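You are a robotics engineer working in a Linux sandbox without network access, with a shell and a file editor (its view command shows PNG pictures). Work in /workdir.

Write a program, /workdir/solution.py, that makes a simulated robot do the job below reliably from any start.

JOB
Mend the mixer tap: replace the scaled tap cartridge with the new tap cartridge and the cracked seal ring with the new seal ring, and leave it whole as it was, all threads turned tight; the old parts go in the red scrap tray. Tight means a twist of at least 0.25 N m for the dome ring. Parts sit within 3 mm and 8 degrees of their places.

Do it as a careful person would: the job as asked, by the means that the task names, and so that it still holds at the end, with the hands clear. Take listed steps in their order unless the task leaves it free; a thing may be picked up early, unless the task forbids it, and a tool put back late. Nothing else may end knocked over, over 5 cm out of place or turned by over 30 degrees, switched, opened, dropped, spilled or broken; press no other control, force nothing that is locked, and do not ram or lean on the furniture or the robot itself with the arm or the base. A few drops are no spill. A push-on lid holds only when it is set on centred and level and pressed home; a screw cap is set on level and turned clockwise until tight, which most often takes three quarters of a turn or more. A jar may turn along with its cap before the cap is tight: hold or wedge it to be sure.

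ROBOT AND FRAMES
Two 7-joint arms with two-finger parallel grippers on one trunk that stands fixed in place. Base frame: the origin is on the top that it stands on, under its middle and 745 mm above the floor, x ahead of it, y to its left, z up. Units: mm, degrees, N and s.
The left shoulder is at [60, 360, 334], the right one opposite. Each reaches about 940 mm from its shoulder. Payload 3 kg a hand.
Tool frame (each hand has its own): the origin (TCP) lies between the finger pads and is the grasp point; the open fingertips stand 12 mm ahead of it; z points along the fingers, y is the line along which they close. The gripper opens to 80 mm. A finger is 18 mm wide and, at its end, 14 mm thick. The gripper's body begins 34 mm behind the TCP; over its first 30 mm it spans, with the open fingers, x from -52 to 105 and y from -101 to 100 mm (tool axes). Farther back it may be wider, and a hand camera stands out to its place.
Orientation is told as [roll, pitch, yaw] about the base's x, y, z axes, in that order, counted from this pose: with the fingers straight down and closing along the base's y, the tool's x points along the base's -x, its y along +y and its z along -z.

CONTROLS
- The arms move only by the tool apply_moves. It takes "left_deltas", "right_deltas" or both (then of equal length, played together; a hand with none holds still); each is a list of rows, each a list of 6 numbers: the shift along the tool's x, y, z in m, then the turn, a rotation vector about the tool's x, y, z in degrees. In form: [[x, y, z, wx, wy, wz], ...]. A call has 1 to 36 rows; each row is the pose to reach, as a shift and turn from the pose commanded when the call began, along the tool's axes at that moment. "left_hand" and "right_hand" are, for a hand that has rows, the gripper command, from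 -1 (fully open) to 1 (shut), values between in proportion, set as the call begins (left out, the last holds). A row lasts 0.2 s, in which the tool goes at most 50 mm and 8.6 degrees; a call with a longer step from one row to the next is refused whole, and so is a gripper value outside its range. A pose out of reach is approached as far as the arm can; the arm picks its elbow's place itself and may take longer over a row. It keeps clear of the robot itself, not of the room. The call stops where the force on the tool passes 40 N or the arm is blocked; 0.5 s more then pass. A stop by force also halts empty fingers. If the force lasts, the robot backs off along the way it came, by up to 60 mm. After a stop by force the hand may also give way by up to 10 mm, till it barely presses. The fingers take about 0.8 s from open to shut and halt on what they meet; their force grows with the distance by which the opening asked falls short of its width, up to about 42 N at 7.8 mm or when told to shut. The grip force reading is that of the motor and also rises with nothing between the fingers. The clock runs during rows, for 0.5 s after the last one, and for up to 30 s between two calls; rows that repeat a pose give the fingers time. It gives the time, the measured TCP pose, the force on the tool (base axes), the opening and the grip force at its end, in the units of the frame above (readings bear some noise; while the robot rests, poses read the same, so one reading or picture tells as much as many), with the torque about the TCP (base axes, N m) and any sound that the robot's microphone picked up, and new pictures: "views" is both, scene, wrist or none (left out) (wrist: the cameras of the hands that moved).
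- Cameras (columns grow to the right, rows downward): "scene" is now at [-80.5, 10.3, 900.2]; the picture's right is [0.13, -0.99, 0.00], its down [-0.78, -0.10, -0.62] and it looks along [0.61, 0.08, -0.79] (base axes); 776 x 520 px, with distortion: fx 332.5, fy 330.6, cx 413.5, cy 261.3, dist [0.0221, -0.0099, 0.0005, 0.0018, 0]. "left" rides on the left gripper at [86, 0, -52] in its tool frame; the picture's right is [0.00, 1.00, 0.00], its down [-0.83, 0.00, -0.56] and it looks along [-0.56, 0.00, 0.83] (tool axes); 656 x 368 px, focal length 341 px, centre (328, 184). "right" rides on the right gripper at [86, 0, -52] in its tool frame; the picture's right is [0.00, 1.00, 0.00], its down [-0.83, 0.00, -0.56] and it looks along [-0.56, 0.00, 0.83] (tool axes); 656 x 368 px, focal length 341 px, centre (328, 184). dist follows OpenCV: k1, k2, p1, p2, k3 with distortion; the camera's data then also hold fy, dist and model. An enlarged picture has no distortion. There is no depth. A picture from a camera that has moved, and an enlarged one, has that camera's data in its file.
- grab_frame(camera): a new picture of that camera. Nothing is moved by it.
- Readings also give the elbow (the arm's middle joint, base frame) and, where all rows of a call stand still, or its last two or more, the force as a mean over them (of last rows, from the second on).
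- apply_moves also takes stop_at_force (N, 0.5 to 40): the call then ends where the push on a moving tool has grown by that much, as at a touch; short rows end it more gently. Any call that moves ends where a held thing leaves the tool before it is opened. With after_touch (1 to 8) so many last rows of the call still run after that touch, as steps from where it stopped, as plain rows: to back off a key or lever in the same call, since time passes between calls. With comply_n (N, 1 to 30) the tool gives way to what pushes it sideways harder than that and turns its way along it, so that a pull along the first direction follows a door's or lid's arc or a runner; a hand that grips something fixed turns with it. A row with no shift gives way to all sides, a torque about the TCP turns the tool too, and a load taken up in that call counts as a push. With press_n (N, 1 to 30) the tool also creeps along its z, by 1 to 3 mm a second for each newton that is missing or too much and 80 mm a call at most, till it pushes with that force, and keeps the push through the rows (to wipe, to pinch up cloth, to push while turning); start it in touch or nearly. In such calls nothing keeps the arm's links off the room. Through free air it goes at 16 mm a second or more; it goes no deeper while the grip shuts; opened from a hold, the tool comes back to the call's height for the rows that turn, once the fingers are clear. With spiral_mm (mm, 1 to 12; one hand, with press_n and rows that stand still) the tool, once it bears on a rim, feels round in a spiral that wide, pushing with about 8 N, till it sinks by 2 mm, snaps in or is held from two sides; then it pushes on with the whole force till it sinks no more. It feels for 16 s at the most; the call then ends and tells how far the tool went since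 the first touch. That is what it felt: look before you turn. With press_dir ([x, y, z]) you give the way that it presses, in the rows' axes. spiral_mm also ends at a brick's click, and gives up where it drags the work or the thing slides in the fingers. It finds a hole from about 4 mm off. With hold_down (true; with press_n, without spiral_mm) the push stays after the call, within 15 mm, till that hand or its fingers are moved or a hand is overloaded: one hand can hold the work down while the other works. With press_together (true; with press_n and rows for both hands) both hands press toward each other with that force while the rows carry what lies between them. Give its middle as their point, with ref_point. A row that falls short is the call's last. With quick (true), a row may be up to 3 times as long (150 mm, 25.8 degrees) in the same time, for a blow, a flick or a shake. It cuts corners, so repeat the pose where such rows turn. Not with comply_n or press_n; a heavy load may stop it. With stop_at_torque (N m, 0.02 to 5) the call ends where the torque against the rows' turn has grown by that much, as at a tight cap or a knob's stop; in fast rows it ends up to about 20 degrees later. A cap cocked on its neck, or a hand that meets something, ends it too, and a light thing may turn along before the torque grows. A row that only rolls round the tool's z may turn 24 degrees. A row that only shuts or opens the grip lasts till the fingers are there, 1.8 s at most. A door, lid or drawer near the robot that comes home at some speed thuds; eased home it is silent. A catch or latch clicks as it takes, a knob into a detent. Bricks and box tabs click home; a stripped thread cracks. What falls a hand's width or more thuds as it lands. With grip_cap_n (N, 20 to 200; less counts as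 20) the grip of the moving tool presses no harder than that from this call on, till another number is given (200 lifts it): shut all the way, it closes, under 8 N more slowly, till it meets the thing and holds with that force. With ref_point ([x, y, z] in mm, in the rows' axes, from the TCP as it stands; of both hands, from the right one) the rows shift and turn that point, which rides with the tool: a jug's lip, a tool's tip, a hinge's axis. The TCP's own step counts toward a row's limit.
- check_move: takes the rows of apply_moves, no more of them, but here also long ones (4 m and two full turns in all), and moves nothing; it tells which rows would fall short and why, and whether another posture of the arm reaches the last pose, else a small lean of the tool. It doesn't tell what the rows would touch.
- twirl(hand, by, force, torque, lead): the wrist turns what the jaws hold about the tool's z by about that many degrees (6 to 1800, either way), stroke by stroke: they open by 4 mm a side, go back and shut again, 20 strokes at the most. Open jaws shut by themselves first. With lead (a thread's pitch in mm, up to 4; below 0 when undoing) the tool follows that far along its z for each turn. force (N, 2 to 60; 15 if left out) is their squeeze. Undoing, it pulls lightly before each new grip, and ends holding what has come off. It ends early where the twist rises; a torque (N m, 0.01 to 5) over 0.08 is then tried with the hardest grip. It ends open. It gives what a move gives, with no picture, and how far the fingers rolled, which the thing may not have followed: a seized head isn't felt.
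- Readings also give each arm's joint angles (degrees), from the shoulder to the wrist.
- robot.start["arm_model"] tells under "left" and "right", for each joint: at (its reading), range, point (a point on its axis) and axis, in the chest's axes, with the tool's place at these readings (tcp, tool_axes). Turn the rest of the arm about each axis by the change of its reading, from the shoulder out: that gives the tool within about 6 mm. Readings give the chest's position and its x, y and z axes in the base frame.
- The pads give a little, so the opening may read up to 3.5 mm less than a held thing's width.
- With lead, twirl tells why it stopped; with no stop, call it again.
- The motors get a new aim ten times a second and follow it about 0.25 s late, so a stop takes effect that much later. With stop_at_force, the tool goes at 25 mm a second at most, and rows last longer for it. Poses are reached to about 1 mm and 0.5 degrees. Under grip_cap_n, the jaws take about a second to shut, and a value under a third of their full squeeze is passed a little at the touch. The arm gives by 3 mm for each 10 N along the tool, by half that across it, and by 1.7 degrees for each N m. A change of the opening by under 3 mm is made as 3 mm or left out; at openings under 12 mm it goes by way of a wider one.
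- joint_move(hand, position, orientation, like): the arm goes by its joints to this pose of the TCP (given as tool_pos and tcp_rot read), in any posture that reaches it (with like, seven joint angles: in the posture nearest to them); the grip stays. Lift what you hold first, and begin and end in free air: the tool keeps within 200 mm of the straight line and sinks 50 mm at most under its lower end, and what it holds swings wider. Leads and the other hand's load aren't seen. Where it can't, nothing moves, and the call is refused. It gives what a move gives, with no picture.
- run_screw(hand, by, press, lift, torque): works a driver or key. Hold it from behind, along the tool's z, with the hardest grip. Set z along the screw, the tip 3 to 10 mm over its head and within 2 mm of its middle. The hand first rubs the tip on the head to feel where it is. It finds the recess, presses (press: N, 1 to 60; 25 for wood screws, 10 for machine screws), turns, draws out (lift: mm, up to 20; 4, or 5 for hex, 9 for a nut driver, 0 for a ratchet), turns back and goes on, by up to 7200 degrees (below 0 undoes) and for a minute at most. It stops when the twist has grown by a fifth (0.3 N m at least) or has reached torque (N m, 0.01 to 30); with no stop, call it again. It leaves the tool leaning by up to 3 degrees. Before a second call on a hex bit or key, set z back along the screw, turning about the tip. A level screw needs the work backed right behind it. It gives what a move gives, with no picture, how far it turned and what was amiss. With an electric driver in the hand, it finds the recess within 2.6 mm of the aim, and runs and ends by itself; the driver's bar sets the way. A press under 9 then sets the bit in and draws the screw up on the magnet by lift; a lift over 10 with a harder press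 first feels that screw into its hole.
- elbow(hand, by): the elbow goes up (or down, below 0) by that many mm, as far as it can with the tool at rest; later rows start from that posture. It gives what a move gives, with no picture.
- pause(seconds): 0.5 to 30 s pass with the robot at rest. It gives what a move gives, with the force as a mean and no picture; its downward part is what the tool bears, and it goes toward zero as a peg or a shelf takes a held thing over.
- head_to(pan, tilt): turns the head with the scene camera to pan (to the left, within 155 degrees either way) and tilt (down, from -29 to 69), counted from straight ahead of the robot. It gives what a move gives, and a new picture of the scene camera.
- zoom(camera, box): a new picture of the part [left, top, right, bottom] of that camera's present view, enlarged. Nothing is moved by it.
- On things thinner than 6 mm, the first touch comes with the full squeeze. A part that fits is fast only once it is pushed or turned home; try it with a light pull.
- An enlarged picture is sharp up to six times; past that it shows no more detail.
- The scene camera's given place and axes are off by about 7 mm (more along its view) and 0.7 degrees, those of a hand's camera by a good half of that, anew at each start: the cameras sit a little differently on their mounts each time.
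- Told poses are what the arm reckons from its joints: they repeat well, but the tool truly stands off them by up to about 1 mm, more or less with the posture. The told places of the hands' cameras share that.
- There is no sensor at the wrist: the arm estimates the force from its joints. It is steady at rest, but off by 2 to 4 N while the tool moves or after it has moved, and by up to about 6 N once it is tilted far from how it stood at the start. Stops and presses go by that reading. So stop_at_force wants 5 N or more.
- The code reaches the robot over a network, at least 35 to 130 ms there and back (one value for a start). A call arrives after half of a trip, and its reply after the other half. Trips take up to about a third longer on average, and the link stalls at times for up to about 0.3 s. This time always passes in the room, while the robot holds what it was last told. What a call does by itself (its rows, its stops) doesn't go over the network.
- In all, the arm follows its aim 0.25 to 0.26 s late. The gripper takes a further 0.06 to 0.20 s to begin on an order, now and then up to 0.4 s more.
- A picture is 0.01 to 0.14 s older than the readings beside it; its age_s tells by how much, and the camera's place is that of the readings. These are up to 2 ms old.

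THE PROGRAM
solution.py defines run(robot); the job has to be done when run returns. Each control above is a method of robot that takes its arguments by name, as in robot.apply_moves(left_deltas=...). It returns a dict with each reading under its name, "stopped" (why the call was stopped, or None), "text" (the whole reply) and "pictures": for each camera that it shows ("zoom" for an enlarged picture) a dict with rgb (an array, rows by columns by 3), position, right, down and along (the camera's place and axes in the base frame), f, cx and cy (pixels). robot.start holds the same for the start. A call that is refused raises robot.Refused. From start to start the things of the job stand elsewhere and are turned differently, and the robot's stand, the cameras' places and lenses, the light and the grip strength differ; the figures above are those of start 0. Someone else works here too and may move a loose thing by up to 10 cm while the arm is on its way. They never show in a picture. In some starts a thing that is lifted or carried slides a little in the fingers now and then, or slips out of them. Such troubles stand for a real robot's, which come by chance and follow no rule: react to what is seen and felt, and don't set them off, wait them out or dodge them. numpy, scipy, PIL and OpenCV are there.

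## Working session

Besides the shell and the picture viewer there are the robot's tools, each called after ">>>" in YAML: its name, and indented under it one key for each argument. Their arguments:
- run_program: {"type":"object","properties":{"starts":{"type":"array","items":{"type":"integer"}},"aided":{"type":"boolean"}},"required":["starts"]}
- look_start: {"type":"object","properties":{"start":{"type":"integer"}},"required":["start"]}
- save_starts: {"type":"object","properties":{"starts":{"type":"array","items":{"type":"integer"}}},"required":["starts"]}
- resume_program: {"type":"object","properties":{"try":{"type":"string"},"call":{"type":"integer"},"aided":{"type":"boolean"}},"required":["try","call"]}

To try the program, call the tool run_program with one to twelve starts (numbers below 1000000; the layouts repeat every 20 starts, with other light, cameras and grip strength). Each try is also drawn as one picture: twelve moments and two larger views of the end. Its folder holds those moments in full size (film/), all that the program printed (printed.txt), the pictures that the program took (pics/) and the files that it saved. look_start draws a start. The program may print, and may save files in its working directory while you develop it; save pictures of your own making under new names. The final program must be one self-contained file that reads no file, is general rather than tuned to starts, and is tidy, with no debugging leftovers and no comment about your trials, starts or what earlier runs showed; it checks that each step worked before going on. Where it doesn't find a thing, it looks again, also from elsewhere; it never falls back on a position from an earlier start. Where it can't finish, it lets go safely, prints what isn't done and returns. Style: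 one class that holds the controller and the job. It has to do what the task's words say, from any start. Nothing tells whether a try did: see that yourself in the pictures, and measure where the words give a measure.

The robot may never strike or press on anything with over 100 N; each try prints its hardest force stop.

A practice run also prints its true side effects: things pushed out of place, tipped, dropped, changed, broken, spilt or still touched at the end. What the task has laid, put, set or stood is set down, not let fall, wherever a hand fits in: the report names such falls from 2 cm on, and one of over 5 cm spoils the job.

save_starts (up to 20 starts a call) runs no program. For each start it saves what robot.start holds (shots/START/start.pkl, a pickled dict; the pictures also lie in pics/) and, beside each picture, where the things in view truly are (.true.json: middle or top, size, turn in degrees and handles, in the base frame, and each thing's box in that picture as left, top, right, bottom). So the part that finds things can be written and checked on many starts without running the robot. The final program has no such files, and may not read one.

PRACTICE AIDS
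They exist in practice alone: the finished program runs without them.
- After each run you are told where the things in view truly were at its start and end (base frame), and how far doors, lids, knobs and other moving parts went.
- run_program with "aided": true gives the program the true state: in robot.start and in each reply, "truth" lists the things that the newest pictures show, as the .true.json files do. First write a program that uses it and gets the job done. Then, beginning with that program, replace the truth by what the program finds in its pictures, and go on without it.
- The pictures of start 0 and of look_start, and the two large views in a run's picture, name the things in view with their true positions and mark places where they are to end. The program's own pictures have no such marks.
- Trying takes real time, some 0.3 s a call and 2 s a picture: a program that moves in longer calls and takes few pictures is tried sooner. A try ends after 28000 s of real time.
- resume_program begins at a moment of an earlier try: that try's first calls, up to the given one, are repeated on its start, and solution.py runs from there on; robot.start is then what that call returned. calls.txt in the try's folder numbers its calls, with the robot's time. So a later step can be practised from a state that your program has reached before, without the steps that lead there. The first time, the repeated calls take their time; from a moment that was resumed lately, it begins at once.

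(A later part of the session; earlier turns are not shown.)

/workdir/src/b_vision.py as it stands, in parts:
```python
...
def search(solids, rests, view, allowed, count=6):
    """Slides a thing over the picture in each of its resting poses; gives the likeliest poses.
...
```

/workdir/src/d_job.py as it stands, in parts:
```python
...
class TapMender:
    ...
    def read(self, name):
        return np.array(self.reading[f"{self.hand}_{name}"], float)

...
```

```bash
cd /workdir; cat src/a_geometry.py src/c_shapes.py
```

```text
from functools import lru_cache
from itertools import product
from types import SimpleNamespace

import cv2
import numpy as np
from scipy.ndimage import map_coordinates
from scipy.spatial import ConvexHull
from scipy.spatial.transform import Rotation

UP = np.array([0.0, 0.0, 1.0])


# ---------------------------------------------------------------- frames

def turn(axis, degrees):
    return Rotation.from_euler(axis, degrees, degrees=True).as_matrix()


def frame(position=(0, 0, 0), yaw=0.0, lean=np.eye(3)):
    """A 4 x 4 pose: leant first, then turned about the vertical."""
    pose = np.eye(4)
    pose[:3, :3], pose[:3, 3] = turn("z", yaw) @ lean, position
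    return pose


def moved(pose, points):
    return np.asarray(points, float) @ pose[:3, :3].T + pose[:3, 3]


def nudged(pose, step):
    """The pose shifted by step[:3] and turned about its origin by the rotation vector step[3:]."""
    out = pose.copy()
    out[:3, :3] = Rotation.from_rotvec(step[3:], degrees=True).as_matrix() @ pose[:3, :3]
    out[:3, 3] += step[:3]
    return out


def bearing(vector):
    return float(np.degrees(np.arctan2(vector[1], vector[0])))


def wrapped(degrees):
    return (degrees + 180.0) % 360.0 - 180.0


def at_height(point, z):
    return np.array([point[0], point[1], z], float)


def raised(pose, rise):
    return frame(rise * UP) @ pose


def tilt(pose):
    """The angle between a pose's z and the vertical."""
    return float(np.degrees(np.arccos(np.clip(pose[2, 2], -1, 1))))


def apart(a, b):
    """The level distance between two points."""
    return float(np.hypot(a[0] - b[0], a[1] - b[1]))


# ---------------------------------------------------------------- shapes

def solid(corners, tone=None, spacing=2.5):
    """A convex solid: its faces, and points along its edges with the two faces that meet there.

    Its tone is the mix of red, green and blue in which it outshines what lies around it.
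    A solid without a tone is not looked for; it only hides things and stands in the way.
    """
    corners = np.asarray(corners, float)
    hull = ConvexHull(corners)
    normals, rows = hull.equations[:, :3], []
    for face, (ends, others) in enumerate(zip(hull.simplices, hull.neighbors)):
        for k, other in enumerate(others):
            if other > face and normals[face] @ normals[other] < 0.99999:
                start, span = corners[ends[k - 1]], corners[ends[k - 2]] - corners[ends[k - 1]]
                length = np.linalg.norm(span)
                count = max(1, round(length / spacing))
                rows += [[start + span * (i + 0.5) / count, span / length, normals[face], normals[other]]
                         for i in range(count)]
    points, tangents, first, second = np.array(rows).transpose(1, 0, 2)
    return SimpleNamespace(planes=np.unique(hull.equations.round(6), axis=0), corners=corners, tone=tone,
                           points=points, tangents=tangents, first=first, second=second, hollow=False)


def box(xs, ys, zs, tone=None, spacing=2.5):
    return solid([(x, y, z) for x in xs for y in ys for z in zs], tone, spacing)


def lathe(profile, tone=None, centre=(0, 0), sides=40):
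    """A round solid from (radius, height) pairs."""
    angles = np.arange(sides) * 2 * np.pi / sides
    return solid([(centre[0] + r * np.cos(a), centre[1] + r * np.sin(a), z)
                  for r, z in profile for a in angles], tone)


def bore(radius, depth, tone):
    """A round hole right through a thing."""
    shape = lathe([(radius, 0), (radius, depth)], tone)
    shape.hollow = True
    return shape


def slab(half_x, half_y, radius, z):
    """The corners of a level rectangle with rounded corners."""
    return [(sx * (half_x - radius + radius * np.cos(a)), sy * (half_y - radius + radius * np.sin(a)), z)
            for sx in (-1, 1) for sy in (-1, 1) for a in np.linspace(0, np.pi / 2, 5)]


def bar(half_width, thickness, root, tip, tone):
    """A bar along y; root and tip give y and the height of its top."""
    return solid([(x, y, z - depth) for x in (-half_width, half_width) for y, z in (root, tip)
                  for depth in (0, thickness)], tone)


def corners_of(solids):
    return np.concatenate([shape.corners for shape in solids])


def middle_of(solids):
    """The middle of a thing's main solid."""
    return solids[0].corners.mean(0)


def placed(solids, pose):
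    """The solids as they stand in the room: sample points, their faces and their bounds."""
    for shape in solids:
        points = moved(pose, np.vstack([shape.points, shape.corners, shape.corners.mean(0)]))
        yield SimpleNamespace(points=points, planes=shape.planes @ np.linalg.inv(pose),
                              low=points.min(0), high=points.max(0))


def gap(one, other):
    """How far two placed solids are apart at least; below zero where they overlap."""
    bounds = max((one.low - other.high).max(), (other.low - one.high).max())
    if bounds > 40:
        return bounds
    return min((a.points @ b.planes[:, :3].T + b.planes[:, 3]).max(1).min() for a, b in ((one, other), (other, one)))


# ---------------------------------------------------------------- the things of the job
# Each is given in its own frame. The tap and its board share one: the origin lies on the table
# under the tap's axis, x runs along the board and the spout points along -y.

ANY, SHINY, WHITE, DARK = (0, 0, 0), (0.3, 0.3, 0.3), (0.5, 0.2, -0.1), (-0.1, -0.7, 0.6)
RED, GREEN, BLUE = (0.6, -0.4, -0.2), (-0.6, 0.7, -0.3), (-0.5, -0.2, 0.6)
SAGE, WOOD, BRASS, NOT_GREEN = (-0.9, 0.6, 0.1), (0.5, 0.1, -0.6), (0.4, 0.3, -0.7), (0.6, -0.7, 0.3)
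INK = (-0.3, -0.3, -0.3)
BOARD_TOP, TRAY_FLOOR, CARTRIDGE_SHOULDER = 12.0, 4.0, 32.2


def panel(corners, proud, tone, spacing):
    """A patch on the leaflet's sloping sheet; its corners are given along the sheet and up from its lower edge."""
    sheet = frame((0, -94, 2), 0, turn("x", 60.8))
    return solid(moved(sheet, [(x, up, z) for x, up in corners for z in (proud - 0.5, proud)]), tone, spacing)


BOARD = [box((-259.8, 259.8), (-139.8, 110), (11.9, 12), SAGE, 6)] + [
    box(np.multiply(xs, sx), np.multiply(ys, sy), (18.1, 18.6), WOOD, 2) for sx in (-1, 1) for sy in (-1, 1)
    for xs, ys in (((55.6, 62.7), (27.5, 52.7)), ((37.5, 56.5), (45.6, 52.7)))]
BOARD_BULK = [box((-260, 260), (-140, 110), (0, BOARD_TOP), None, 10), lathe([(16.3, 12), (16.3, 20)], centre=(205, 50))] + [
    box((37.5 * sx, 62.7 * sx), (27.5 * sy, 52.7 * sy), (12, 18)) for sx in (-1, 1) for sy in (-1, 1)]
TABLE = [box((-900, 900), (-900, 900), (-20, 0), None, 500)]
TAP = [box((-54.9, 54.9), (-44.9, 44.9), (12, 26.9), DARK), lathe([(27.15, 32), (27.15, 32.5)], SHINY),
       lathe([(23.5, 26.9), (23.5, 85)]), lathe([(21, 85), (21, 96)], BRASS),
       bar(11, 13.5, (-20, 67), (-93.4, 73), ANY), lathe([(9, 48), (9, 62)], centre=(0, -84), sides=12)]
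LEVER = [lathe([(22.8, 0), (22.8, 16), (20.1, 22)], ANY), bar(8.1, 6.2, (-19, 20.4), (-84.8, 30.7), ANY),
         lathe([(2.15, 24.2), (2.15, 24.7)], RED, (-4.04, -4.07), 16),
         lathe([(2.15, 24.2), (2.15, 24.7)], BLUE, (4.04, -4.07), 16)]
DOME = [lathe([(24.85, 0), (24.85, 16), (23.85, 19), (19.6, 22), (14.6, 24)], ANY),
        lathe([(12.75, 24), (12.75, 24.1)], ANY), lathe([(21.3, -0.1), (21.3, 0)], ANY)]
TRAY = [solid(slab(70.1, 50.1, 11.9, 24) + slab(70.1, 50.1, 11.9, 21) + slab(66.9, 48.5, 11.9, 0), RED, 4)]
TRAY_BULK = [box((-70, 70), (-50, 50), (0, TRAY_FLOOR))] + [
    box(xs, ys, (0, 24)) for sign in (-1, 1)
    for xs, ys in (((-70, 70), (45 * sign, 50 * sign)), ((65 * sign, 70 * sign), (-50, 50)))]
LEAFLET = [panel([(x, up) for x in (-210, 210) for up in (0, 301)], 0, ANY, 12),
           panel([(x, up) for x in (85, 165) for up in (51, 116)], 0.6, INK, 3),
           panel([(-80, 37), (-4, 15), (25, 52), (25, 62), (-9, 75), (-45, 86), (-58, 80)], 0.6, INK, 3)]
LEAFLET_BULK = [solid([(x, y, z) for x in (-210, 210) for y, z in ((-96, 0), (53, 265), (96, 265), (96, 0))], None, 8)]


def cartridge_shape(body, neck, stem):
    return [lathe([(17.2, 0), (17.2, 32.2)], body), lathe([(12.05, 32.2), (12.05, 49), (11.05, 50)], neck),
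            box((-3.95, 3.95), (-3.95, 3.95), (50, 67.6), stem, 1.5),
            box((-2.45, 2.45), (-20.15, -17), (23.1, 31.9), neck, 1)]


def seal_shape(ring, hole):
    return [lathe([(18.4, 0), (18.95, 0.6), (18.95, 5.1), (18.4, 5.7)], ring), bore(12.85, 5.7, hole)]


def resting(solids, lean, yaws):
    """The poses in which a thing may rest on the level 0, leant like this."""
    lowest = (solids[0].corners @ lean.T)[:, 2].min()
    return [frame(-lowest * UP, yaw, lean) for yaw in yaws]


def make_thing(name, looks, bulk=None, leans=(), hue=(ANY, -1, 1), **facts):
    """leans pairs each lean about x in which the thing may rest with the yaws that are worth trying.

    hue is a tone with the least and the most tint of it that the thing shows.
    """
    rests = [pose for lean, yaws in leans for pose in resting(looks, turn("x", lean), yaws)]
    return SimpleNamespace(name=name, looks=looks, bulk=bulk or looks, rests=rests, hue=hue,
                           pose=None, score=0.0, hemmed_in=False, **facts)


def grip_way(pose, width, cost=0.0, spare=13.0, give=3.5):
    """A way to hold a thing: the tool's pose in its frame, the opening to come with, the widths when it is held."""
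    return SimpleNamespace(pose=pose, opening=width + spare, widths=(width - give, width + 3), cost=cost)


def altered(way, pose, extra_cost=0.0):
    return SimpleNamespace(**{**vars(way), "pose": pose, "cost": way.cost + extra_cost})


def grips(heights, width, headings, aside=0.0, **options):
    """Ways to hold an upright thing from above, the best first."""
    return [grip_way(tool_pose(0, 0, height, heading) @ frame((0, aside, 0)), width, 150.0 * rank, **options)
            for rank, height in enumerate(heights) for heading in headings]


def side_grips(height, width, pitch, skews=(0,), cost=0.0, **options):
    """Ways to hold a thing that lies with its x upward; the tool is so far from its axis and turned by a skew."""
    return [grip_way(tool_pose(0, 0, height, 0, 0, pitch) @ frame(yaw=skew), width, cost, **options) for skew in skews]


# ---------------------------------------------------------------- the arms

DOWN = np.diag([-1.0, 1.0, -1.0])
SHOULDERS = {"left": np.array([60.0, 360.0, 334.0]), "right": np.array([60.0, -360.0, 334.0])}
UPPER_ARM, FOREARM, WRIST_OFFSET, WRIST_BACK = 327.0, 393.0, 88.0, 207.0
PALM = [box((-32, 32), (-102, 102), (-100, -34), None, 8), box((-54, 0), (-18, 18), (-100, -34), None, 8),
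        box((30, 108), (-25, 25), (-80, -34), None, 8), lathe([(60, -270), (60, -100)], sides=8)]
SLEEVE = [lathe([(70, -60), (70, FOREARM)], sides=8)]


@lru_cache(maxsize=None)
def finger_shape(opening):
    return [box((-10, 10), (side * opening / 2, side * (opening / 2 + thickness)), zs, None, 4)
            for side in (-1, 1) for thickness, zs in ((15, (-10, 10)), (27, (-34, -10)))]


def tool_pose(x, y, z, heading, roll=0.0, pitch=0.0):
    """Heading 0 has the fingers closing along y and the camera toward -x; pitch raises the camera."""
    return frame((x, y, z), heading, Rotation.from_rotvec([roll, pitch, 0], degrees=True).as_matrix() @ DOWN)


def middle_heading(hand, point):
    """The heading that has the wrist in the middle of its range."""
    return bearing(point - SHOULDERS[hand]) + (45 if hand == "right" else -45)


def posture(hand, pose):
    """The six values of tool_pose, with the heading counted as the wrist has to turn."""
    attitude, middle = pose[:3, :3] @ DOWN, middle_heading(hand, pose[:3, 3])
    heading = middle + wrapped(2 * bearing(Rotation.from_matrix(attitude).as_quat()[:1:-1]) - middle)
    lean = Rotation.from_matrix(turn("z", -heading) @ attitude).as_rotvec(degrees=True)
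    return np.r_[pose[:3, 3], heading, lean[:2]]


def between(hand, start, goal, step):
    """Tool poses from start to goal, no further apart than step and than the wrist may turn in a row."""
    here, there = posture(hand, start), posture(hand, goal)
    count = int(max(np.linalg.norm((there - here)[:3]) / step, np.linalg.norm((there - here)[3:]) / 7.5)) + 1
    return [tool_pose(*values) for values in np.linspace(here, there, count + 1)[1:]]


def row_to(start, goal):
    step = np.linalg.inv(start) @ goal
    return np.r_[step[:3, 3] / 1000, Rotation.from_matrix(step[:3, :3]).as_rotvec(degrees=True)].tolist()


def after_row(start, row, share=1.0):
    return start @ nudged(np.eye(4), share * np.multiply(row, [1000, 1000, 1000, 1, 1, 1]))


def wrist_place(hand, tool):
    behind = moved(tool, -WRIST_BACK * UP)
    toward = SHOULDERS[hand] + 250 * UP - behind
    toward -= tool[:3, 2] * (toward @ tool[:3, 2])
    return behind + WRIST_OFFSET * toward / np.linalg.norm(toward)


def in_range(hand, tool):
    """Tells whether the arm can stretch and its wrist can turn that far."""
    values = posture(hand, tool)
    return (abs(values[3] - middle_heading(hand, values[:3])) < 150 and apart(values, SHOULDERS[hand]) > 340
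            and np.linalg.norm(wrist_place(hand, tool) - SHOULDERS[hand]) < UPPER_ARM + FOREARM)


def forearm_pose(hand, tool):
    """Where the forearm lies, from the wrist along its z to the elbow, with the elbow up."""
    wrist = wrist_place(hand, tool)
    line = SHOULDERS[hand] - wrist
    span = np.linalg.norm(line)
    bend = np.arccos(np.clip((FOREARM ** 2 + span ** 2 - UPPER_ARM ** 2) / (2 * FOREARM * span), -1, 1))
    return frame(wrist, bearing(line), turn("y", np.degrees(np.arccos(line[2] / span) - bend)))
```

```bash
cd /workdir; cat src/b_vision.py dev/wrap.py dev/drop.py dev/off.py dev/ed.py
```

```text
# ---------------------------------------------------------------- seeing

def project(view, points):
    local = (points - view.pose[:3, 3]) @ view.pose[:3, :3]
    return view.centre + view.f * local[..., :2] / np.maximum(local[..., 2:], 1.0)


def make_view(picture, mount=None):
    """A picture with its camera's pose, put right by the camera's measured mounting error."""
    told = np.eye(4)
    told[:3] = np.column_stack([picture[key] for key in ("right", "down", "along", "position")])
    rgb = picture["rgb"].astype(np.float32)
    return SimpleNamespace(rgb=cv2.GaussianBlur(rgb / rgb.mean(), (0, 0), 0.8), told=told,
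                           pose=told if mount is None else told @ mount, f=picture["f"],
                           centre=np.array([picture["cx"], picture["cy"]]) - 0.5, screens=[], maps={})


def hidden(points, eye, solids, pose):
    """Tells which of the points these solids hide from the eye."""
    back = np.linalg.inv(pose)
    points, eye = moved(back, points), moved(back, eye)
    result = np.zeros(len(points), bool)
    for shape in solids:
        near = points @ shape.planes[:, :3].T + shape.planes[:, 3] + 0.3
        far = shape.planes[:, :3] @ eye + shape.planes[:, 3] + 0.3
        share = near / np.where(near == far, 1e-9, near - far)
        enters = np.where(near > 0, np.where(far > 0, 2.0, share), 0.0).max(axis=1)
        leaves = np.where((near <= 0) & (far > 0), share, 1.0).min(axis=1)
        result |= enters < leaves
    return result


def outline(solids, pose, view, clip=True):
    """The edges that the view should show: points in the thing's frame, outward normals, tones."""
    eye = moved(np.linalg.inv(pose), view.pose[:3, 3])
    found = []
    for shape in solids:
        if shape.tone is None:
            continue
        rays = eye - shape.points
        first, second = (shape.first * rays).sum(1) > 0, (shape.second * rays).sum(1) > 0
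        sharp = (shape.first * shape.second).sum(1) < 0.6
        keep = (first == second) & sharp if shape.hollow else first != second
        if not any(shape.tone):
            keep |= first & second & sharp
        outward = np.cross(shape.tangents, rays)
        outward *= np.where((outward * (shape.points - shape.corners.mean(0))).sum(1) < 0, -1, 1)[:, None]
        found.append(np.stack([shape.points, shape.tangents, outward / np.linalg.norm(outward, axis=1)[:, None],
                               np.broadcast_to(shape.tone, rays.shape)], 1)[keep])
    points, tangents, outward, tones = np.concatenate(found).transpose(1, 0, 2)
    world = moved(pose, points)
    pixels = project(view, world)
    along = project(view, moved(pose, points + 0.1 * tangents)) - pixels
    normals = along[:, ::-1] * [1, -1] / (np.linalg.norm(along, axis=1)[:, None] + 1e-9)
    normals *= np.sign(((project(view, moved(pose, points + 0.1 * outward)) - pixels) * normals).sum(1))[:, None]
    keep = ((pixels > 2) & (pixels < np.array(view.rgb.shape[1::-1]) - 3)).all(1) | (not clip)
    for screen, place in [([] if solids[-1].hollow else solids, pose)] + view.screens:
        keep[keep] = ~hidden(world[keep], view.pose[:3, 3], screen, place)
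    return points[keep], normals[keep], tones[keep]


def edge_offsets(view, pixels, normals, tones, reach):
    """How far along each normal the picture's edge lies, and how clear that edge is (0 to 1)."""
    steps = np.arange(-reach - 1, reach + 1.01, 0.5)
    spots = pixels[:, None] + steps[:, None] * normals[:, None]
    colours = np.stack([map_coordinates(view.rgb[..., c], [spots[..., 1], spots[..., 0]], order=1, mode="nearest")
                        for c in range(3)], -1)
    fall = colours[:, :-2] - colours[:, 2:]
    strength = np.where(tones.any(1)[:, None], (fall * tones[:, None]).sum(-1), 0.4 * np.linalg.norm(fall, axis=-1))
    before, here, after = strength[:, :-2], strength[:, 1:-1], strength[:, 2:]
    clear = np.where((here >= before) & (here > after) & (here > 0), here ** 2 / (here ** 2 + 0.025 ** 2), 0)
    best = (clear * np.sqrt(np.abs(here)) * np.exp(-(steps[2:-2] / reach) ** 2)).argmax(1)
    pick = np.arange(len(pixels)), best
    bend = np.minimum(before[pick] - 2 * here[pick] + after[pick], -1e-9)
    return steps[2:-2][best] + np.clip(0.25 * (before[pick] - after[pick]) / bend, -0.25, 0.25), clear[pick]


def fit(solids, pose, views, slack, reaches=(8, 5, 3, 2, 2), mount_slack=None):
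    """Draws a thing's pose onto its edges in the views.

    slack tells how far each of the six pose values is likely to be off. With mount_slack,
    the mounting error that the views' camera has in all of them is fitted too.
    """
    slack = np.r_[slack, np.zeros(6) if mount_slack is None else mount_slack]
    free, values, start = np.flatnonzero(slack), np.zeros(12), [view.pose for view in views]

    def seen(values, outlines):
        placed = nudged(pose, values[:6])
        for view, camera in zip(views, start):
            view.pose = camera @ nudged(np.eye(4), values[6:])
        return [project(view, moved(placed, lines[0])) for view, lines in zip(views, outlines)]

    for reach in reaches:
        outlines = [outline(solids, nudged(pose, values[:6]), view) for view in views]
        normals = np.concatenate([lines[1] for lines in outlines])
        if len(normals) < 12:
            return pose
        pixels = seen(values, outlines)
        offsets, clear = np.concatenate([edge_offsets(view, spots, *lines[1:], reach) for view, spots, lines
                                         in zip(views, pixels, outlines) if len(spots)], axis=1)
        pull = np.column_stack([((np.concatenate(seen(values + 0.01 * np.eye(12)[k], outlines))
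                                  - np.concatenate(pixels)) * normals).sum(1) / 0.01 for k in free])
        step, stiffness = np.zeros(len(free)), 4.0 / slack[free] ** 2
        for spread in np.geomspace(reach, 0.2 * reach, 6):
            weights = clear / (1 + ((offsets - pull @ step) / spread) ** 2) ** 2
            step = np.linalg.solve(pull.T * weights @ pull + np.diag(stiffness),
                                   pull.T * weights @ offsets - stiffness * values[free])
        values[free] += step
        seen(values, outlines)
    return nudged(pose, values[:6])


def edges_found(solids, pose, views):
    """For each point of the expected outlines: how clearly (0 to 1) an edge lies right there."""
    found = [np.zeros(0)]
    for view in views:
        points, normals, tones = outline(solids, pose, view)
        if len(points):
            offsets, clear = edge_offsets(view, project(view, moved(pose, points)), normals, tones, 2)
            found.append(clear * (np.abs(offsets) < 1.0))
    return np.concatenate(found)


def likeness(solids, pose, views):
    """The share of the expected outlines that the views show."""
    found = edges_found(solids, pose, views)
    return found.sum() / (len(found) + 10)


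def tint(solids, pose, views, tone):
    """How much the colour just inside the outline of a thing's main solid leans toward a tone."""
    colours = []
    for view in views:
        points, normals, _ = outline(solids[:1], pose, view)
        columns, rows = (project(view, moved(pose, points)) - 1.5 * normals).round().astype(int).T
        colours += list(view.rgb[rows, columns] + 0.01)
    return np.median(np.dot(colours, tone) / np.sum(colours, axis=1)) if colours else 0.0


def edge_map(view, tone):
    """For 16 directions and each pixel: how clear an edge of this tone lies close by."""
    if tone not in view.maps:
        slopes = [cv2.Sobel(view.rgb, -1, dx, 1 - dx) / -8 for dx in (1, 0)]
        layers = []
        for angle in np.arange(16) * np.pi / 8:
            fall, skew = (slopes[0] * np.float32(np.cos(a)) + slopes[1] * np.float32(np.sin(a))
                          for a in (angle, angle + np.pi / 2))
            fall, skew = (x @ np.float32(tone) if any(tone) else 0.4 * np.linalg.norm(x, axis=-1) for x in (fall, skew))
            strength = np.maximum(fall - np.abs(skew), 0) ** 2
            layers.append(np.pad(cv2.dilate(strength / (strength + 0.025 ** 2), np.ones((5, 5))), 1))
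        view.maps[tone] = np.array(layers, np.float16)
    return view.maps[tone]


def on_level(view, pixels, z):
    """Where the rays through these pixels meet the level z."""
    rays = np.dstack([(pixels - view.centre) / view.f, np.ones(pixels.shape[:2])]) @ view.pose[:3, :3].T
    return view.pose[:3, 3] + rays * (z - view.pose[2, 3]) / np.minimum(rays[..., 2:], -1e-3)


def search(solids, rests, view, allowed, count=6):
    """Slides a thing over the picture in each of its resting poses; gives the likeliest poses.

    allowed tells, for an array of places of the thing's middle, which of them to try.
    """
    height, width = view.rgb.shape[:2]
    grid = np.dstack(np.meshgrid(np.arange(2, width, 4.0), np.arange(2, height, 4.0)))
    tiles = [np.s_[row:row + 32, column:column + 32]
             for row in range(0, len(grid), 32) for column in range(0, len(grid[0]), 32)]
    bare = SimpleNamespace(**{**vars(view), "screens": []})
    found = []
    for rest in rests:
        middle = moved(rest, middle_of(solids))
        places = on_level(view, grid, middle[2])
        tried = allowed(places)
        for tile in tiles:
            shifts = places[tile][tried[tile]] - middle
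            if not len(shifts):
                continue
            points, normals, tones = outline(solids, frame(shifts.mean(0)) @ rest, bare, clip=False)
            some = np.linspace(0, len(points) - 1, 70).astype(int)
            pixels = project(view, moved(rest, points[some])[:, None] + shifts).round().astype(int) + 1
            columns, rows = pixels[..., 0].clip(0, width + 1), pixels[..., 1].clip(0, height + 1)
            layers = np.round(np.arctan2(normals[some, 1], normals[some, 0]) * 8 / np.pi).astype(int) % 16
            scores = np.mean([edge_map(view, tuple(tone))[layer, row, column] for tone, layer, row, column
                              in zip(tones[some], layers, rows, columns)], axis=0, dtype=np.float32)
            found += [(scores[k], frame(shifts[k]) @ rest) for k in np.argsort(-scores)[:count]]
    best = []
    for _, pose in sorted(found, key=lambda pair: -pair[0]):
        if len(best) < count and all(np.abs(pose - other)[:3].max(0) @ [40, 0, 40, 1] > 14 for other in best):
            best.append(pose)
    return best


# ================================================================ DEV LOGGING (never part of the final program)
import pickle, time, traceback, sys
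_LOG = open('dev.txt', 'w'); _EV = []; _T = {}; _PIC = [0]
_NAMES = {'lever': 'tap lever', 'dome ring': 'dome ring', 'old cartridge': 'scaled tap cartridge', 'new cartridge': 'tap cartridge',
          'old seal ring': 'cracked seal ring', 'new seal ring': 'seal ring', 'scrap tray': 'scrap tray', 'tap': 'tap body', 'leaflet': 'mixer tap leaflet', 'board': 'mixer tap board'}
_MID = {'lever': (0, -32.6, 16), 'dome ring': (0, 0, 12), 'old cartridge': (0, -1.5, 34), 'new cartridge': (0, -1.5, 34), 'old seal ring': (0, 0, 3), 'new seal ring': (0, 0, 3),
        'scrap tray': (0, 0, 12.5), 'tap': (0, -26.7, 54), 'leaflet': (0, 0, 133), 'board': (0, -15, 11)}
def _log(*a): print(*a, file=_LOG, flush=True)
def _r(x, n=1): return np.round(np.asarray(x, float), n).tolist()
def _cmp(thing, pose):
    if pose is None: return 'None'
    t = _T.get(_NAMES.get(thing.name)); s = f"p {_r(pose[:3, 3])} yaw {bearing(pose[:3, 0]):.1f} tilt {tilt(pose):.1f}"
    if t and 'centre' in t: s += f" | err {_r(moved(pose, _MID[thing.name]) - t['centre'])} true yaw {t['yaw']} tilt {t['tilt']}"
    return s
class _Spy:
    def __init__(s, robot): s._r = robot; s.start = robot.start if 'scene' in robot.start.get('pictures', {}) else {**robot.start, 'pictures': {'scene': {'rgb': np.zeros((520, 776, 3))}}}; s.Refused = robot.Refused; s.n = 0; s._note(robot.start)
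    def _note(s, o):
        for t in o.get('truth') or []: _T[t['name']] = t
    def __getattr__(s, name):
        def f(**k):
            o = getattr(s._r, name)(**k); s.n += 1; s._note(o)
            if name == 'apply_moves':
                h = 'left' if 'left_deltas' in k else 'right'; rows = k[h + '_deltas']
                _log(f"    {s.n} t{o['clock']} {h[0]} n{len(rows)} d{_r(np.array(rows[-1]) * [1000, 1000, 1000, 1, 1, 1])}", {a: b for a, b in k.items() if 'deltas' not in a} or '',
                     '->', o[h + '_tool_pos'], o[h + '_tcp_rot'], 'F', o[h + '_wrist_force'], 'T', o[h + '_ft_torque'][2], 'w', o[h + '_grip_width'], 'g', o[h + '_grip_force'], 'J', [round(x) for x in o[h + '_joint angles']], 'E', round(o[h + '_elbow'][2]),
                     'HEARD ' + str(o['heard']) if o.get('heard') else '', 'STOP ' + o['stopped'][:110] if o['stopped'] else '', 'SHORT' if 'out of reach' in o['text'] else '')
            elif name in ('grab_frame', 'zoom'): _PIC[0] = s.n; _log(f"    {s.n} picture")
            elif name in ('elbow', 'joint_move'): _log(f"    {s.n} {name}", k, '->', o[k['hand'] + '_tool_pos'], 'J', [round(x) for x in o[k['hand'] + '_joint angles']], 'E', round(o[k['hand'] + '_elbow'][2]))
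            elif name == 'check_move': _log(f"    {s.n} check", o['text'][:100])
            return o
        return f
def _wrap(name, after=None):
    inner = getattr(TapMender, name)
    def f(self, *a, **k):
        t0 = time.process_time()
        if after is None: _log(f"# {name}", *[x.name for x in a if hasattr(x, 'name')], f"(call {self.robot.n} t{self.reading['clock']})")
        try: out = inner(self, *a, **k)
        except RuntimeError as e: _log(f"  !! {name}: {e}"); raise
        if after: _log(f"  {name} [{time.process_time() - t0:.1f}s]", after(self, out, *a))
        return out
    setattr(TapMender, name, f)
def _keep(self, kind, thing, views, pose):
    _EV.append(dict(kind=kind, name=thing.name, pose=pose, views=[dict(n=v.n, pose=v.pose.copy(), tool=v.tool, w=v.w) for v in views if hasattr(v, 'n')],
                    world={t.name: t.pose for t in self.things}, truth=dict(_T), hand=self.hand))
_look = TapMender.look
def _l(self):
    v = _look(self); v.n = _PIC[0]; v.tool = self.tool(); v.w = float(self.read('grip_width')); self._view = v; return v
TapMender.look = _l
def _spot(self, pose, thing, views, *a):
    _keep(self, 'spot', thing, views, pose)
    return f"{thing.name}: {_cmp(thing, pose)} like {[round(float(likeness(thing.looks, pose, [v])), 2) for v in views] if pose is not None else ''}" + (f' tint {tint(thing.looks, pose, views, thing.hue[0]):.2f}' if pose is not None and any(thing.hue[0]) else '')
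_cg = TapMender.check_grip
def _cg2(self):
    self._old = self.in_hand; return _cg(self)
TapMender.check_grip = _cg2
def _grip(self, ok):
    p, o = self.in_hand, self._old; _keep(self, 'grip', self.held, [self._view], o)
    return f"{self.held.name}: {ok} diff {_r(p[:3, 3] - o[:3, 3])} rot {_r(Rotation.from_matrix(p[:3, :3] @ o[:3, :3].T).as_rotvec(degrees=True))} like {likeness(self.held.looks, p, [self._view]):.2f} {_cmp(self.held, self.tool() @ p)}"
_wrap('spot', _spot); _wrap('check_grip', _grip)
_wrap('refit_tap', lambda s, o, v: f"{_cmp(s.tap, s.tap.pose)} like {likeness(TAP, s.tap.pose, v):.2f}")
_wrap('calibrate', lambda s, o: f"{_cmp(s.tap, s.tap.pose)} like {likeness(s.board.looks, s.tap.pose, o):.2f} mount {_r(s.mounts[s.hand][:3, 3])}")
_wrap('choose', lambda s, o, *a: _r(posture(s.hand, o[0])))
_wrap('confirm', lambda s, o, t: (_keep(s, 'confirm', t, [s._view], t.pose), f"{t.name} {_cmp(t, t.pose)} like {likeness(t.looks, t.pose, [s._view]):.2f}")[1])
for _n in ('survey', 'take_off', 'scrap', 'fit_cartridge', 'fit_seal', 'fit_dome', 'fit_lever', 'free_hand', 'put_down', 'pick_up', 'tighten', 'insert', 'refit'): _wrap(_n)
def run(robot):
    try: TapMender(_Spy(robot)).run()
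    except Exception: _log(traceback.format_exc()); print(traceback.format_exc()[-600:])
    pickle.dump(_EV, open('events.pkl', 'wb'))

# ---- DEV: lets go of the load now and then in mid-carry, to exercise the recovery
import random
_DROPS = {}
_play = TapMender.play
def _p(self, rows, **options):
    t = self.held
    key = t and (t.name, len(self.done))
    if t and not options and len(rows) > 7 and np.hypot(*rows[-1][:2]) > 0.02 and _DROPS.get(key, 0) < 1 and random.random() < _P.get(t.name, _P['*']):
        _DROPS[key] = _DROPS.get(key, 0) + 1
        k = random.randrange(1, len(rows) - 2); aim = self.aim
        _play(self, rows[:k])
        rest = [row_to(self.aim, after_row(aim, r)) for r in rows[k:k + 3]]
        _log(f"# DROP {t.name} at {_r(t.pose[:3, 3])}")
        self.held = None
        _play(self, rest, **{f"{self.hand}_hand": float(np.clip(1 - (self.way.widths[1] + 8) / 40, -1, 1))})
        t.pose = self.tool() @ self.in_hand
        raise RuntimeError(f"DROP {t.name}")
    return _play(self, rows, **options)
TapMender.play = _p
_P = {'*': 0.8}
"""offline replay of logged looks"""
import pickle, json, time
exec(open("/workdir/dev/lib.py").read())
exec(src('abcd'))
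_NAMES = {'lever': 'tap lever', 'dome ring': 'dome ring', 'old cartridge': 'scaled tap cartridge', 'new cartridge': 'tap cartridge',
          'old seal ring': 'cracked seal ring', 'new seal ring': 'seal ring', 'scrap tray': 'scrap tray', 'tap': 'tap body', 'leaflet': 'mixer tap leaflet', 'board': 'mixer tap board'}
_MID = {'lever': (0, -32.6, 16), 'dome ring': (0, 0, 12), 'old cartridge': (0, -1.5, 34), 'new cartridge': (0, -1.5, 34), 'old seal ring': (0, 0, 3), 'new seal ring': (0, 0, 3),
        'scrap tray': (0, 0, 12.5), 'tap': (0, -26.7, 54), 'leaflet': (0, 0, 133), 'board': (0, -15, 11)}
class Rb:
    start = {}; Refused = KeyError
    def check_move(s, **k): return {'text': 'ok'}
def events(run): return pickle.load(open(f'/workdir/runs/{run}/events.pkl', 'rb'))
def picture(run, n):
    calls = [int(l.split()[0]) for l in open(f'/workdir/runs/{run}/dev.txt') if l.endswith(' picture\n')]
    files = sorted((f for f in glob.glob(f'/workdir/runs/{run}/pics/*.png') if '/000_' not in f), key=lambda f: int(f.split('/')[-1].split('_')[0]))
    f = files[calls.index(n)]
    P = json.load(open(f[:-4] + '.json')); P = {k: np.array(v) if isinstance(v, list) else v for k, v in P.items()}
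    P['rgb'] = cv2.imread(f)[..., ::-1].copy(); return P
def setup(run, e):
    m = TapMender(Rb()); m.hand = e['hand']
    for t in m.things: t.pose = e['world'][t.name]
    views = []
    for v in e['views']:
        P = picture(run, v['n']); w = make_view(P); w.pose = v['pose'].copy(); w.fingers = [(finger_shape(round(v['w'])), v['tool'])]; w.raw = P['rgb']; w.tool = v['tool']; views.append(w)
    thing = [t for t in m.things if t.name == e['name']][0]
    return m, thing, views
def err(e, pose):
    t = e['truth'].get(_NAMES[e['name']])
    return None if pose is None or not t else np.round(moved(pose, _MID[e['name']]) - t['centre'], 1)
RUNS = lambda n: sorted((r.split('/')[-1] for r in glob.glob(f'/workdir/runs/{n}_start*')), key=lambda r: int(r.split('start')[1]))
def sub(f, a, b):
    s=open(f).read(); assert s.count(a)==1, (f, a, s.count(a)); open(f,'w').write(s.replace(a,b))
A='/workdir/src/a_geometry.py'; B='/workdir/src/b_vision.py'; C='/workdir/src/c_shapes.py'; D='/workdir/src/d_job.py'; W='/workdir/dev/wrap.py'
```

```bash
cd /workdir; python3 - <<'E'
import re
L=open('runs/048_start22/dev.txt').read().splitlines()
last=None
for l in L:
    if l.startswith('#'): print(l[:80]); continue
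    m=re.search(r'^\s+(\d+) t\S+ (\w) n(\d+).*?-> (\[.*?\]) (\[.*?\]).*J (\[.*?\]) E (\d+)',l)
    if m:
        J=eval(m.group(6)); 
        if last is None or abs(J[0]-last[0])+abs(J[2]-last[2])>25:
            print('   ',m.group(1),m.group(2),m.group(4),m.group(5),J,m.group(7)); last=J
E
```

```text
# survey (call 0 t0.0)
    1 l [560.0, 520.5, 400.0] [-0.1, 0.0, 0.0] [-5, -6, -12, 116, -1, 71, -17] 657
    3 r [430.6, 25.5, 299.0] [0.0, 0.0, -44.1] [27, 0, 19, 124, 0, 56, 90] 650
    17 r [432.3, 20.4, 199.9] [0.1, -0.1, -44.5] [43, 8, 2, 130, -1, 42, 91] 636
# take_off lever (call 18 t26.8)
# pick_up lever (call 22 t43.7)
# put_down (call 29 t53.5)
    35 r [332.9, -92.1, 99.7] [0.2, 0.4, 149.3] [29, 3, 15, 159, -3, 18, -102] 646
# take_off dome ring (call 39 t70.5)
# pick_up dome ring (call 43 t75.9)
    45 r [431.5, 21.1, 143.2] [0.2, -0.2, -8.2] [45, 14, 1, 131, 0, 34, 54] 620
    50 r [430.5, 20.7, 101.9] [-0.1, -0.1, -149.3] [4, 26, 40, 130, -31, 34, -144] 590
    54 r [431.9, 21.0, 101.7] [0.1, 0.0, -30.0] [48, 20, -2, 131, 2, 29, 74] 603
    57 r [430.6, 20.6, 102.6] [-0.1, 0.0, -149.0] [4, 26, 39, 130, -30, 33, -144] 591
    62 r [431.1, 20.4, 103.2] [0.0, 0.0, -29.6] [47, 20, -1, 131, 1, 29, 75] 604
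    65 r [430.6, 20.3, 103.8] [0.0, -0.1, -148.9] [4, 26, 40, 130, -30, 34, -144] 591
    69 r [432.1, 21.0, 103.8] [-0.3, 0.0, -30.1] [47, 20, -1, 131, 1, 30, 75] 604
    72 r [430.8, 20.3, 104.8] [0.1, -0.1, -148.8] [4, 26, 40, 130, -30, 34, -144] 591
    76 r [432.1, 20.5, 104.7] [0.0, 0.0, -30.2] [46, 19, -1, 131, 0, 30, 76] 605
    79 r [431.2, 20.6, 106.2] [-0.2, 0.1, -148.7] [3, 26, 41, 130, -30, 34, -145] 591
# put_down (call 82 t143.3)
    85 r [290.4, -6.8, 30.9] [0.1, 0.3, 149.8] [21, 24, 27, 147, -44, 16, -60] 592
    88 r [290.7, -7.7, 100.1] [-0.1, 0.2, 161.9] [3, 12, 49, 152, -24, 22, -88] 633
    91 r [290.7, -7.9, 99.5] [0.0, -0.1, 71.6] [20, 9, 34, 152, -14, 21, -5] 636
# scrap old cartridge (call 92 t159.4)
    97 r [431.6, 20.9, 186.5] [0.2, 0.0, 150.5] [-8, 16, 54, 130, -19, 43, -91] 624
    99 r [431.7, 20.9, 186.6] [0.0, -0.2, 60.6] [6, 12, 40, 130, -12, 41, -7] 630
# pick_up old cartridge (call 100 t170.8)
# put_down scrap tray (call 107 t181.3)
    117 r [576.5, 61.3, 138.8] [0.0, -0.2, 53.9] [17, 36, 25, 100, -20, 48, -3] 544
# scrap old seal ring (call 118 t195.2)
# pick_up old seal ring (call 126 t204.0)
# put_down scrap tray (call 133 t217.0)
    134 r [630.6, 116.2, 103.9] [-0.1, -0.1, -134.8] [9, 63, 48, 73, -47, 64, -165] 429
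    142 r [631.7, 115.8, 99.7] [-0.1, 0.2, 54.7] [24, 54, 22, 74, -22, 56, -4] 459
# refit new cartridge (call 143 t235.8)
# fit_cartridge (call 143 t235.8)
    146 r [432.0, 20.7, 150.9] [0.1, 0.2, 150.8] [-3, 20, 48, 130, -25, 39, -88] 611
    150 r [508.7, 147.8, 134.4] [-0.1, -0.4, 93.4] [25, 40, 28, 97, -23, 49, -32] 531
    152 r [508.8, 148.8, 135.1] [0.2, 0.0, -6.5] [39, 36, 11, 97, -9, 48, 60] 540
# pick_up new cartridge (call 153 t250.3)
    155 r [509.4, 148.2, 110.5] [-0.1, 0.1, 109.8] [23, 43, 30, 96, -28, 49, -45] 516
    161 r [431.9, 19.4, 174.6] [0.1, -0.1, 135.0] [1, 15, 45, 130, -16, 40, -78] 624
# insert (call 161 t265.9)
# refit new seal ring (call 171 t280.0)
# fit_seal (call 171 t280.0)
    176 r [542.2, 201.1, 99.8] [0.5, -0.2, 154.1] [26, 57, 34, 75, -33, 59, -89] 450
# pick_up new seal ring (call 179 t289.6)
# put_down (call 186 t300.5)
# pick_up new seal ring (call 195 t315.8)
    203 r [431.7, 20.8, 155.8] [-0.1, 0.1, 135.4] [2, 18, 43, 130, -20, 38, -76] 617
# insert (call 206 t334.3)
# refit dome ring (call 216 t346.3)
# fit_dome (call 216 t346.3)
    223 r [291.2, -7.9, 99.7] [0.3, 0.0, 71.4] [20, 9, 34, 152, -13, 21, -5] 636
# pick_up dome ring (call 224 t355.8)
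    232 r [432.1, 20.9, 161.3] [0.3, 0.0, -149.7] [-7, 20, 52, 130, -25, 40, -147] 613
# insert (call 232 t371.1)
# tighten (call 237 t379.6)
    243 r [431.2, 20.9, 104.7] [0.0, -0.1, -14.6] [40, 19, 5, 131, -3, 30, 63] 605
    245 r [431.9, 20.8, 104.4] [-0.2, -0.1, -148.9] [-2, 28, 45, 129, -35, 36, -142] 585
    248 r [431.2, 21.0, 103.7] [-0.1, 0.2, -29.5] [42, 20, 3, 131, -2, 30, 76] 604
    250 r [432.0, 20.5, 102.9] [0.0, 0.0, -148.6] [-2, 29, 45, 129, -36, 36, -141] 584
    253 r [431.3, 20.8, 102.9] [0.0, 0.0, -29.6] [42, 20, 4, 131, -2, 30, 77] 604
    255 r [432.5, 20.2, 102.1] [0.1, 0.0, -148.7] [-2, 29, 46, 129, -37, 36, -140] 583
    258 r [431.4, 21.1, 102.2] [0.1, 0.0, -29.6] [42, 20, 4, 131, -2, 29, 77] 604
    260 r [432.7, 20.0, 101.4] [0.1, 0.3, -148.9] [-2, 29, 46, 129, -37, 36, -140] 582
    263 r [431.8, 20.9, 102.3] [0.0, -0.4, 79.5] [21, 22, 23, 131, -16, 30, -22] 600
# refit lever (call 273 t441.8)
# fit_lever (call 273 t441.8)
    274 r [432.1, 20.1, 186.6] [0.0, 0.1, 150.6] [9, 12, 37, 130, -11, 41, -97] 630
# pick_up lever (call 281 t450.8)
    285 r [333.8, -92.3, 27.0] [-0.1, -0.2, 104.6] [27, 19, 10, 155, -30, 7, -38] 606
    289 r [433.0, 20.6, 161.2] [0.1, -0.2, 133.6] [14, 14, 32, 130, -12, 38, -80] 622
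# insert (call 289 t464.4)
    304 r [559.1, -520.7, 401.2] [0.0, -0.1, -0.1] [-12, -6, -5, 116, -1, 71, -17] 657
```

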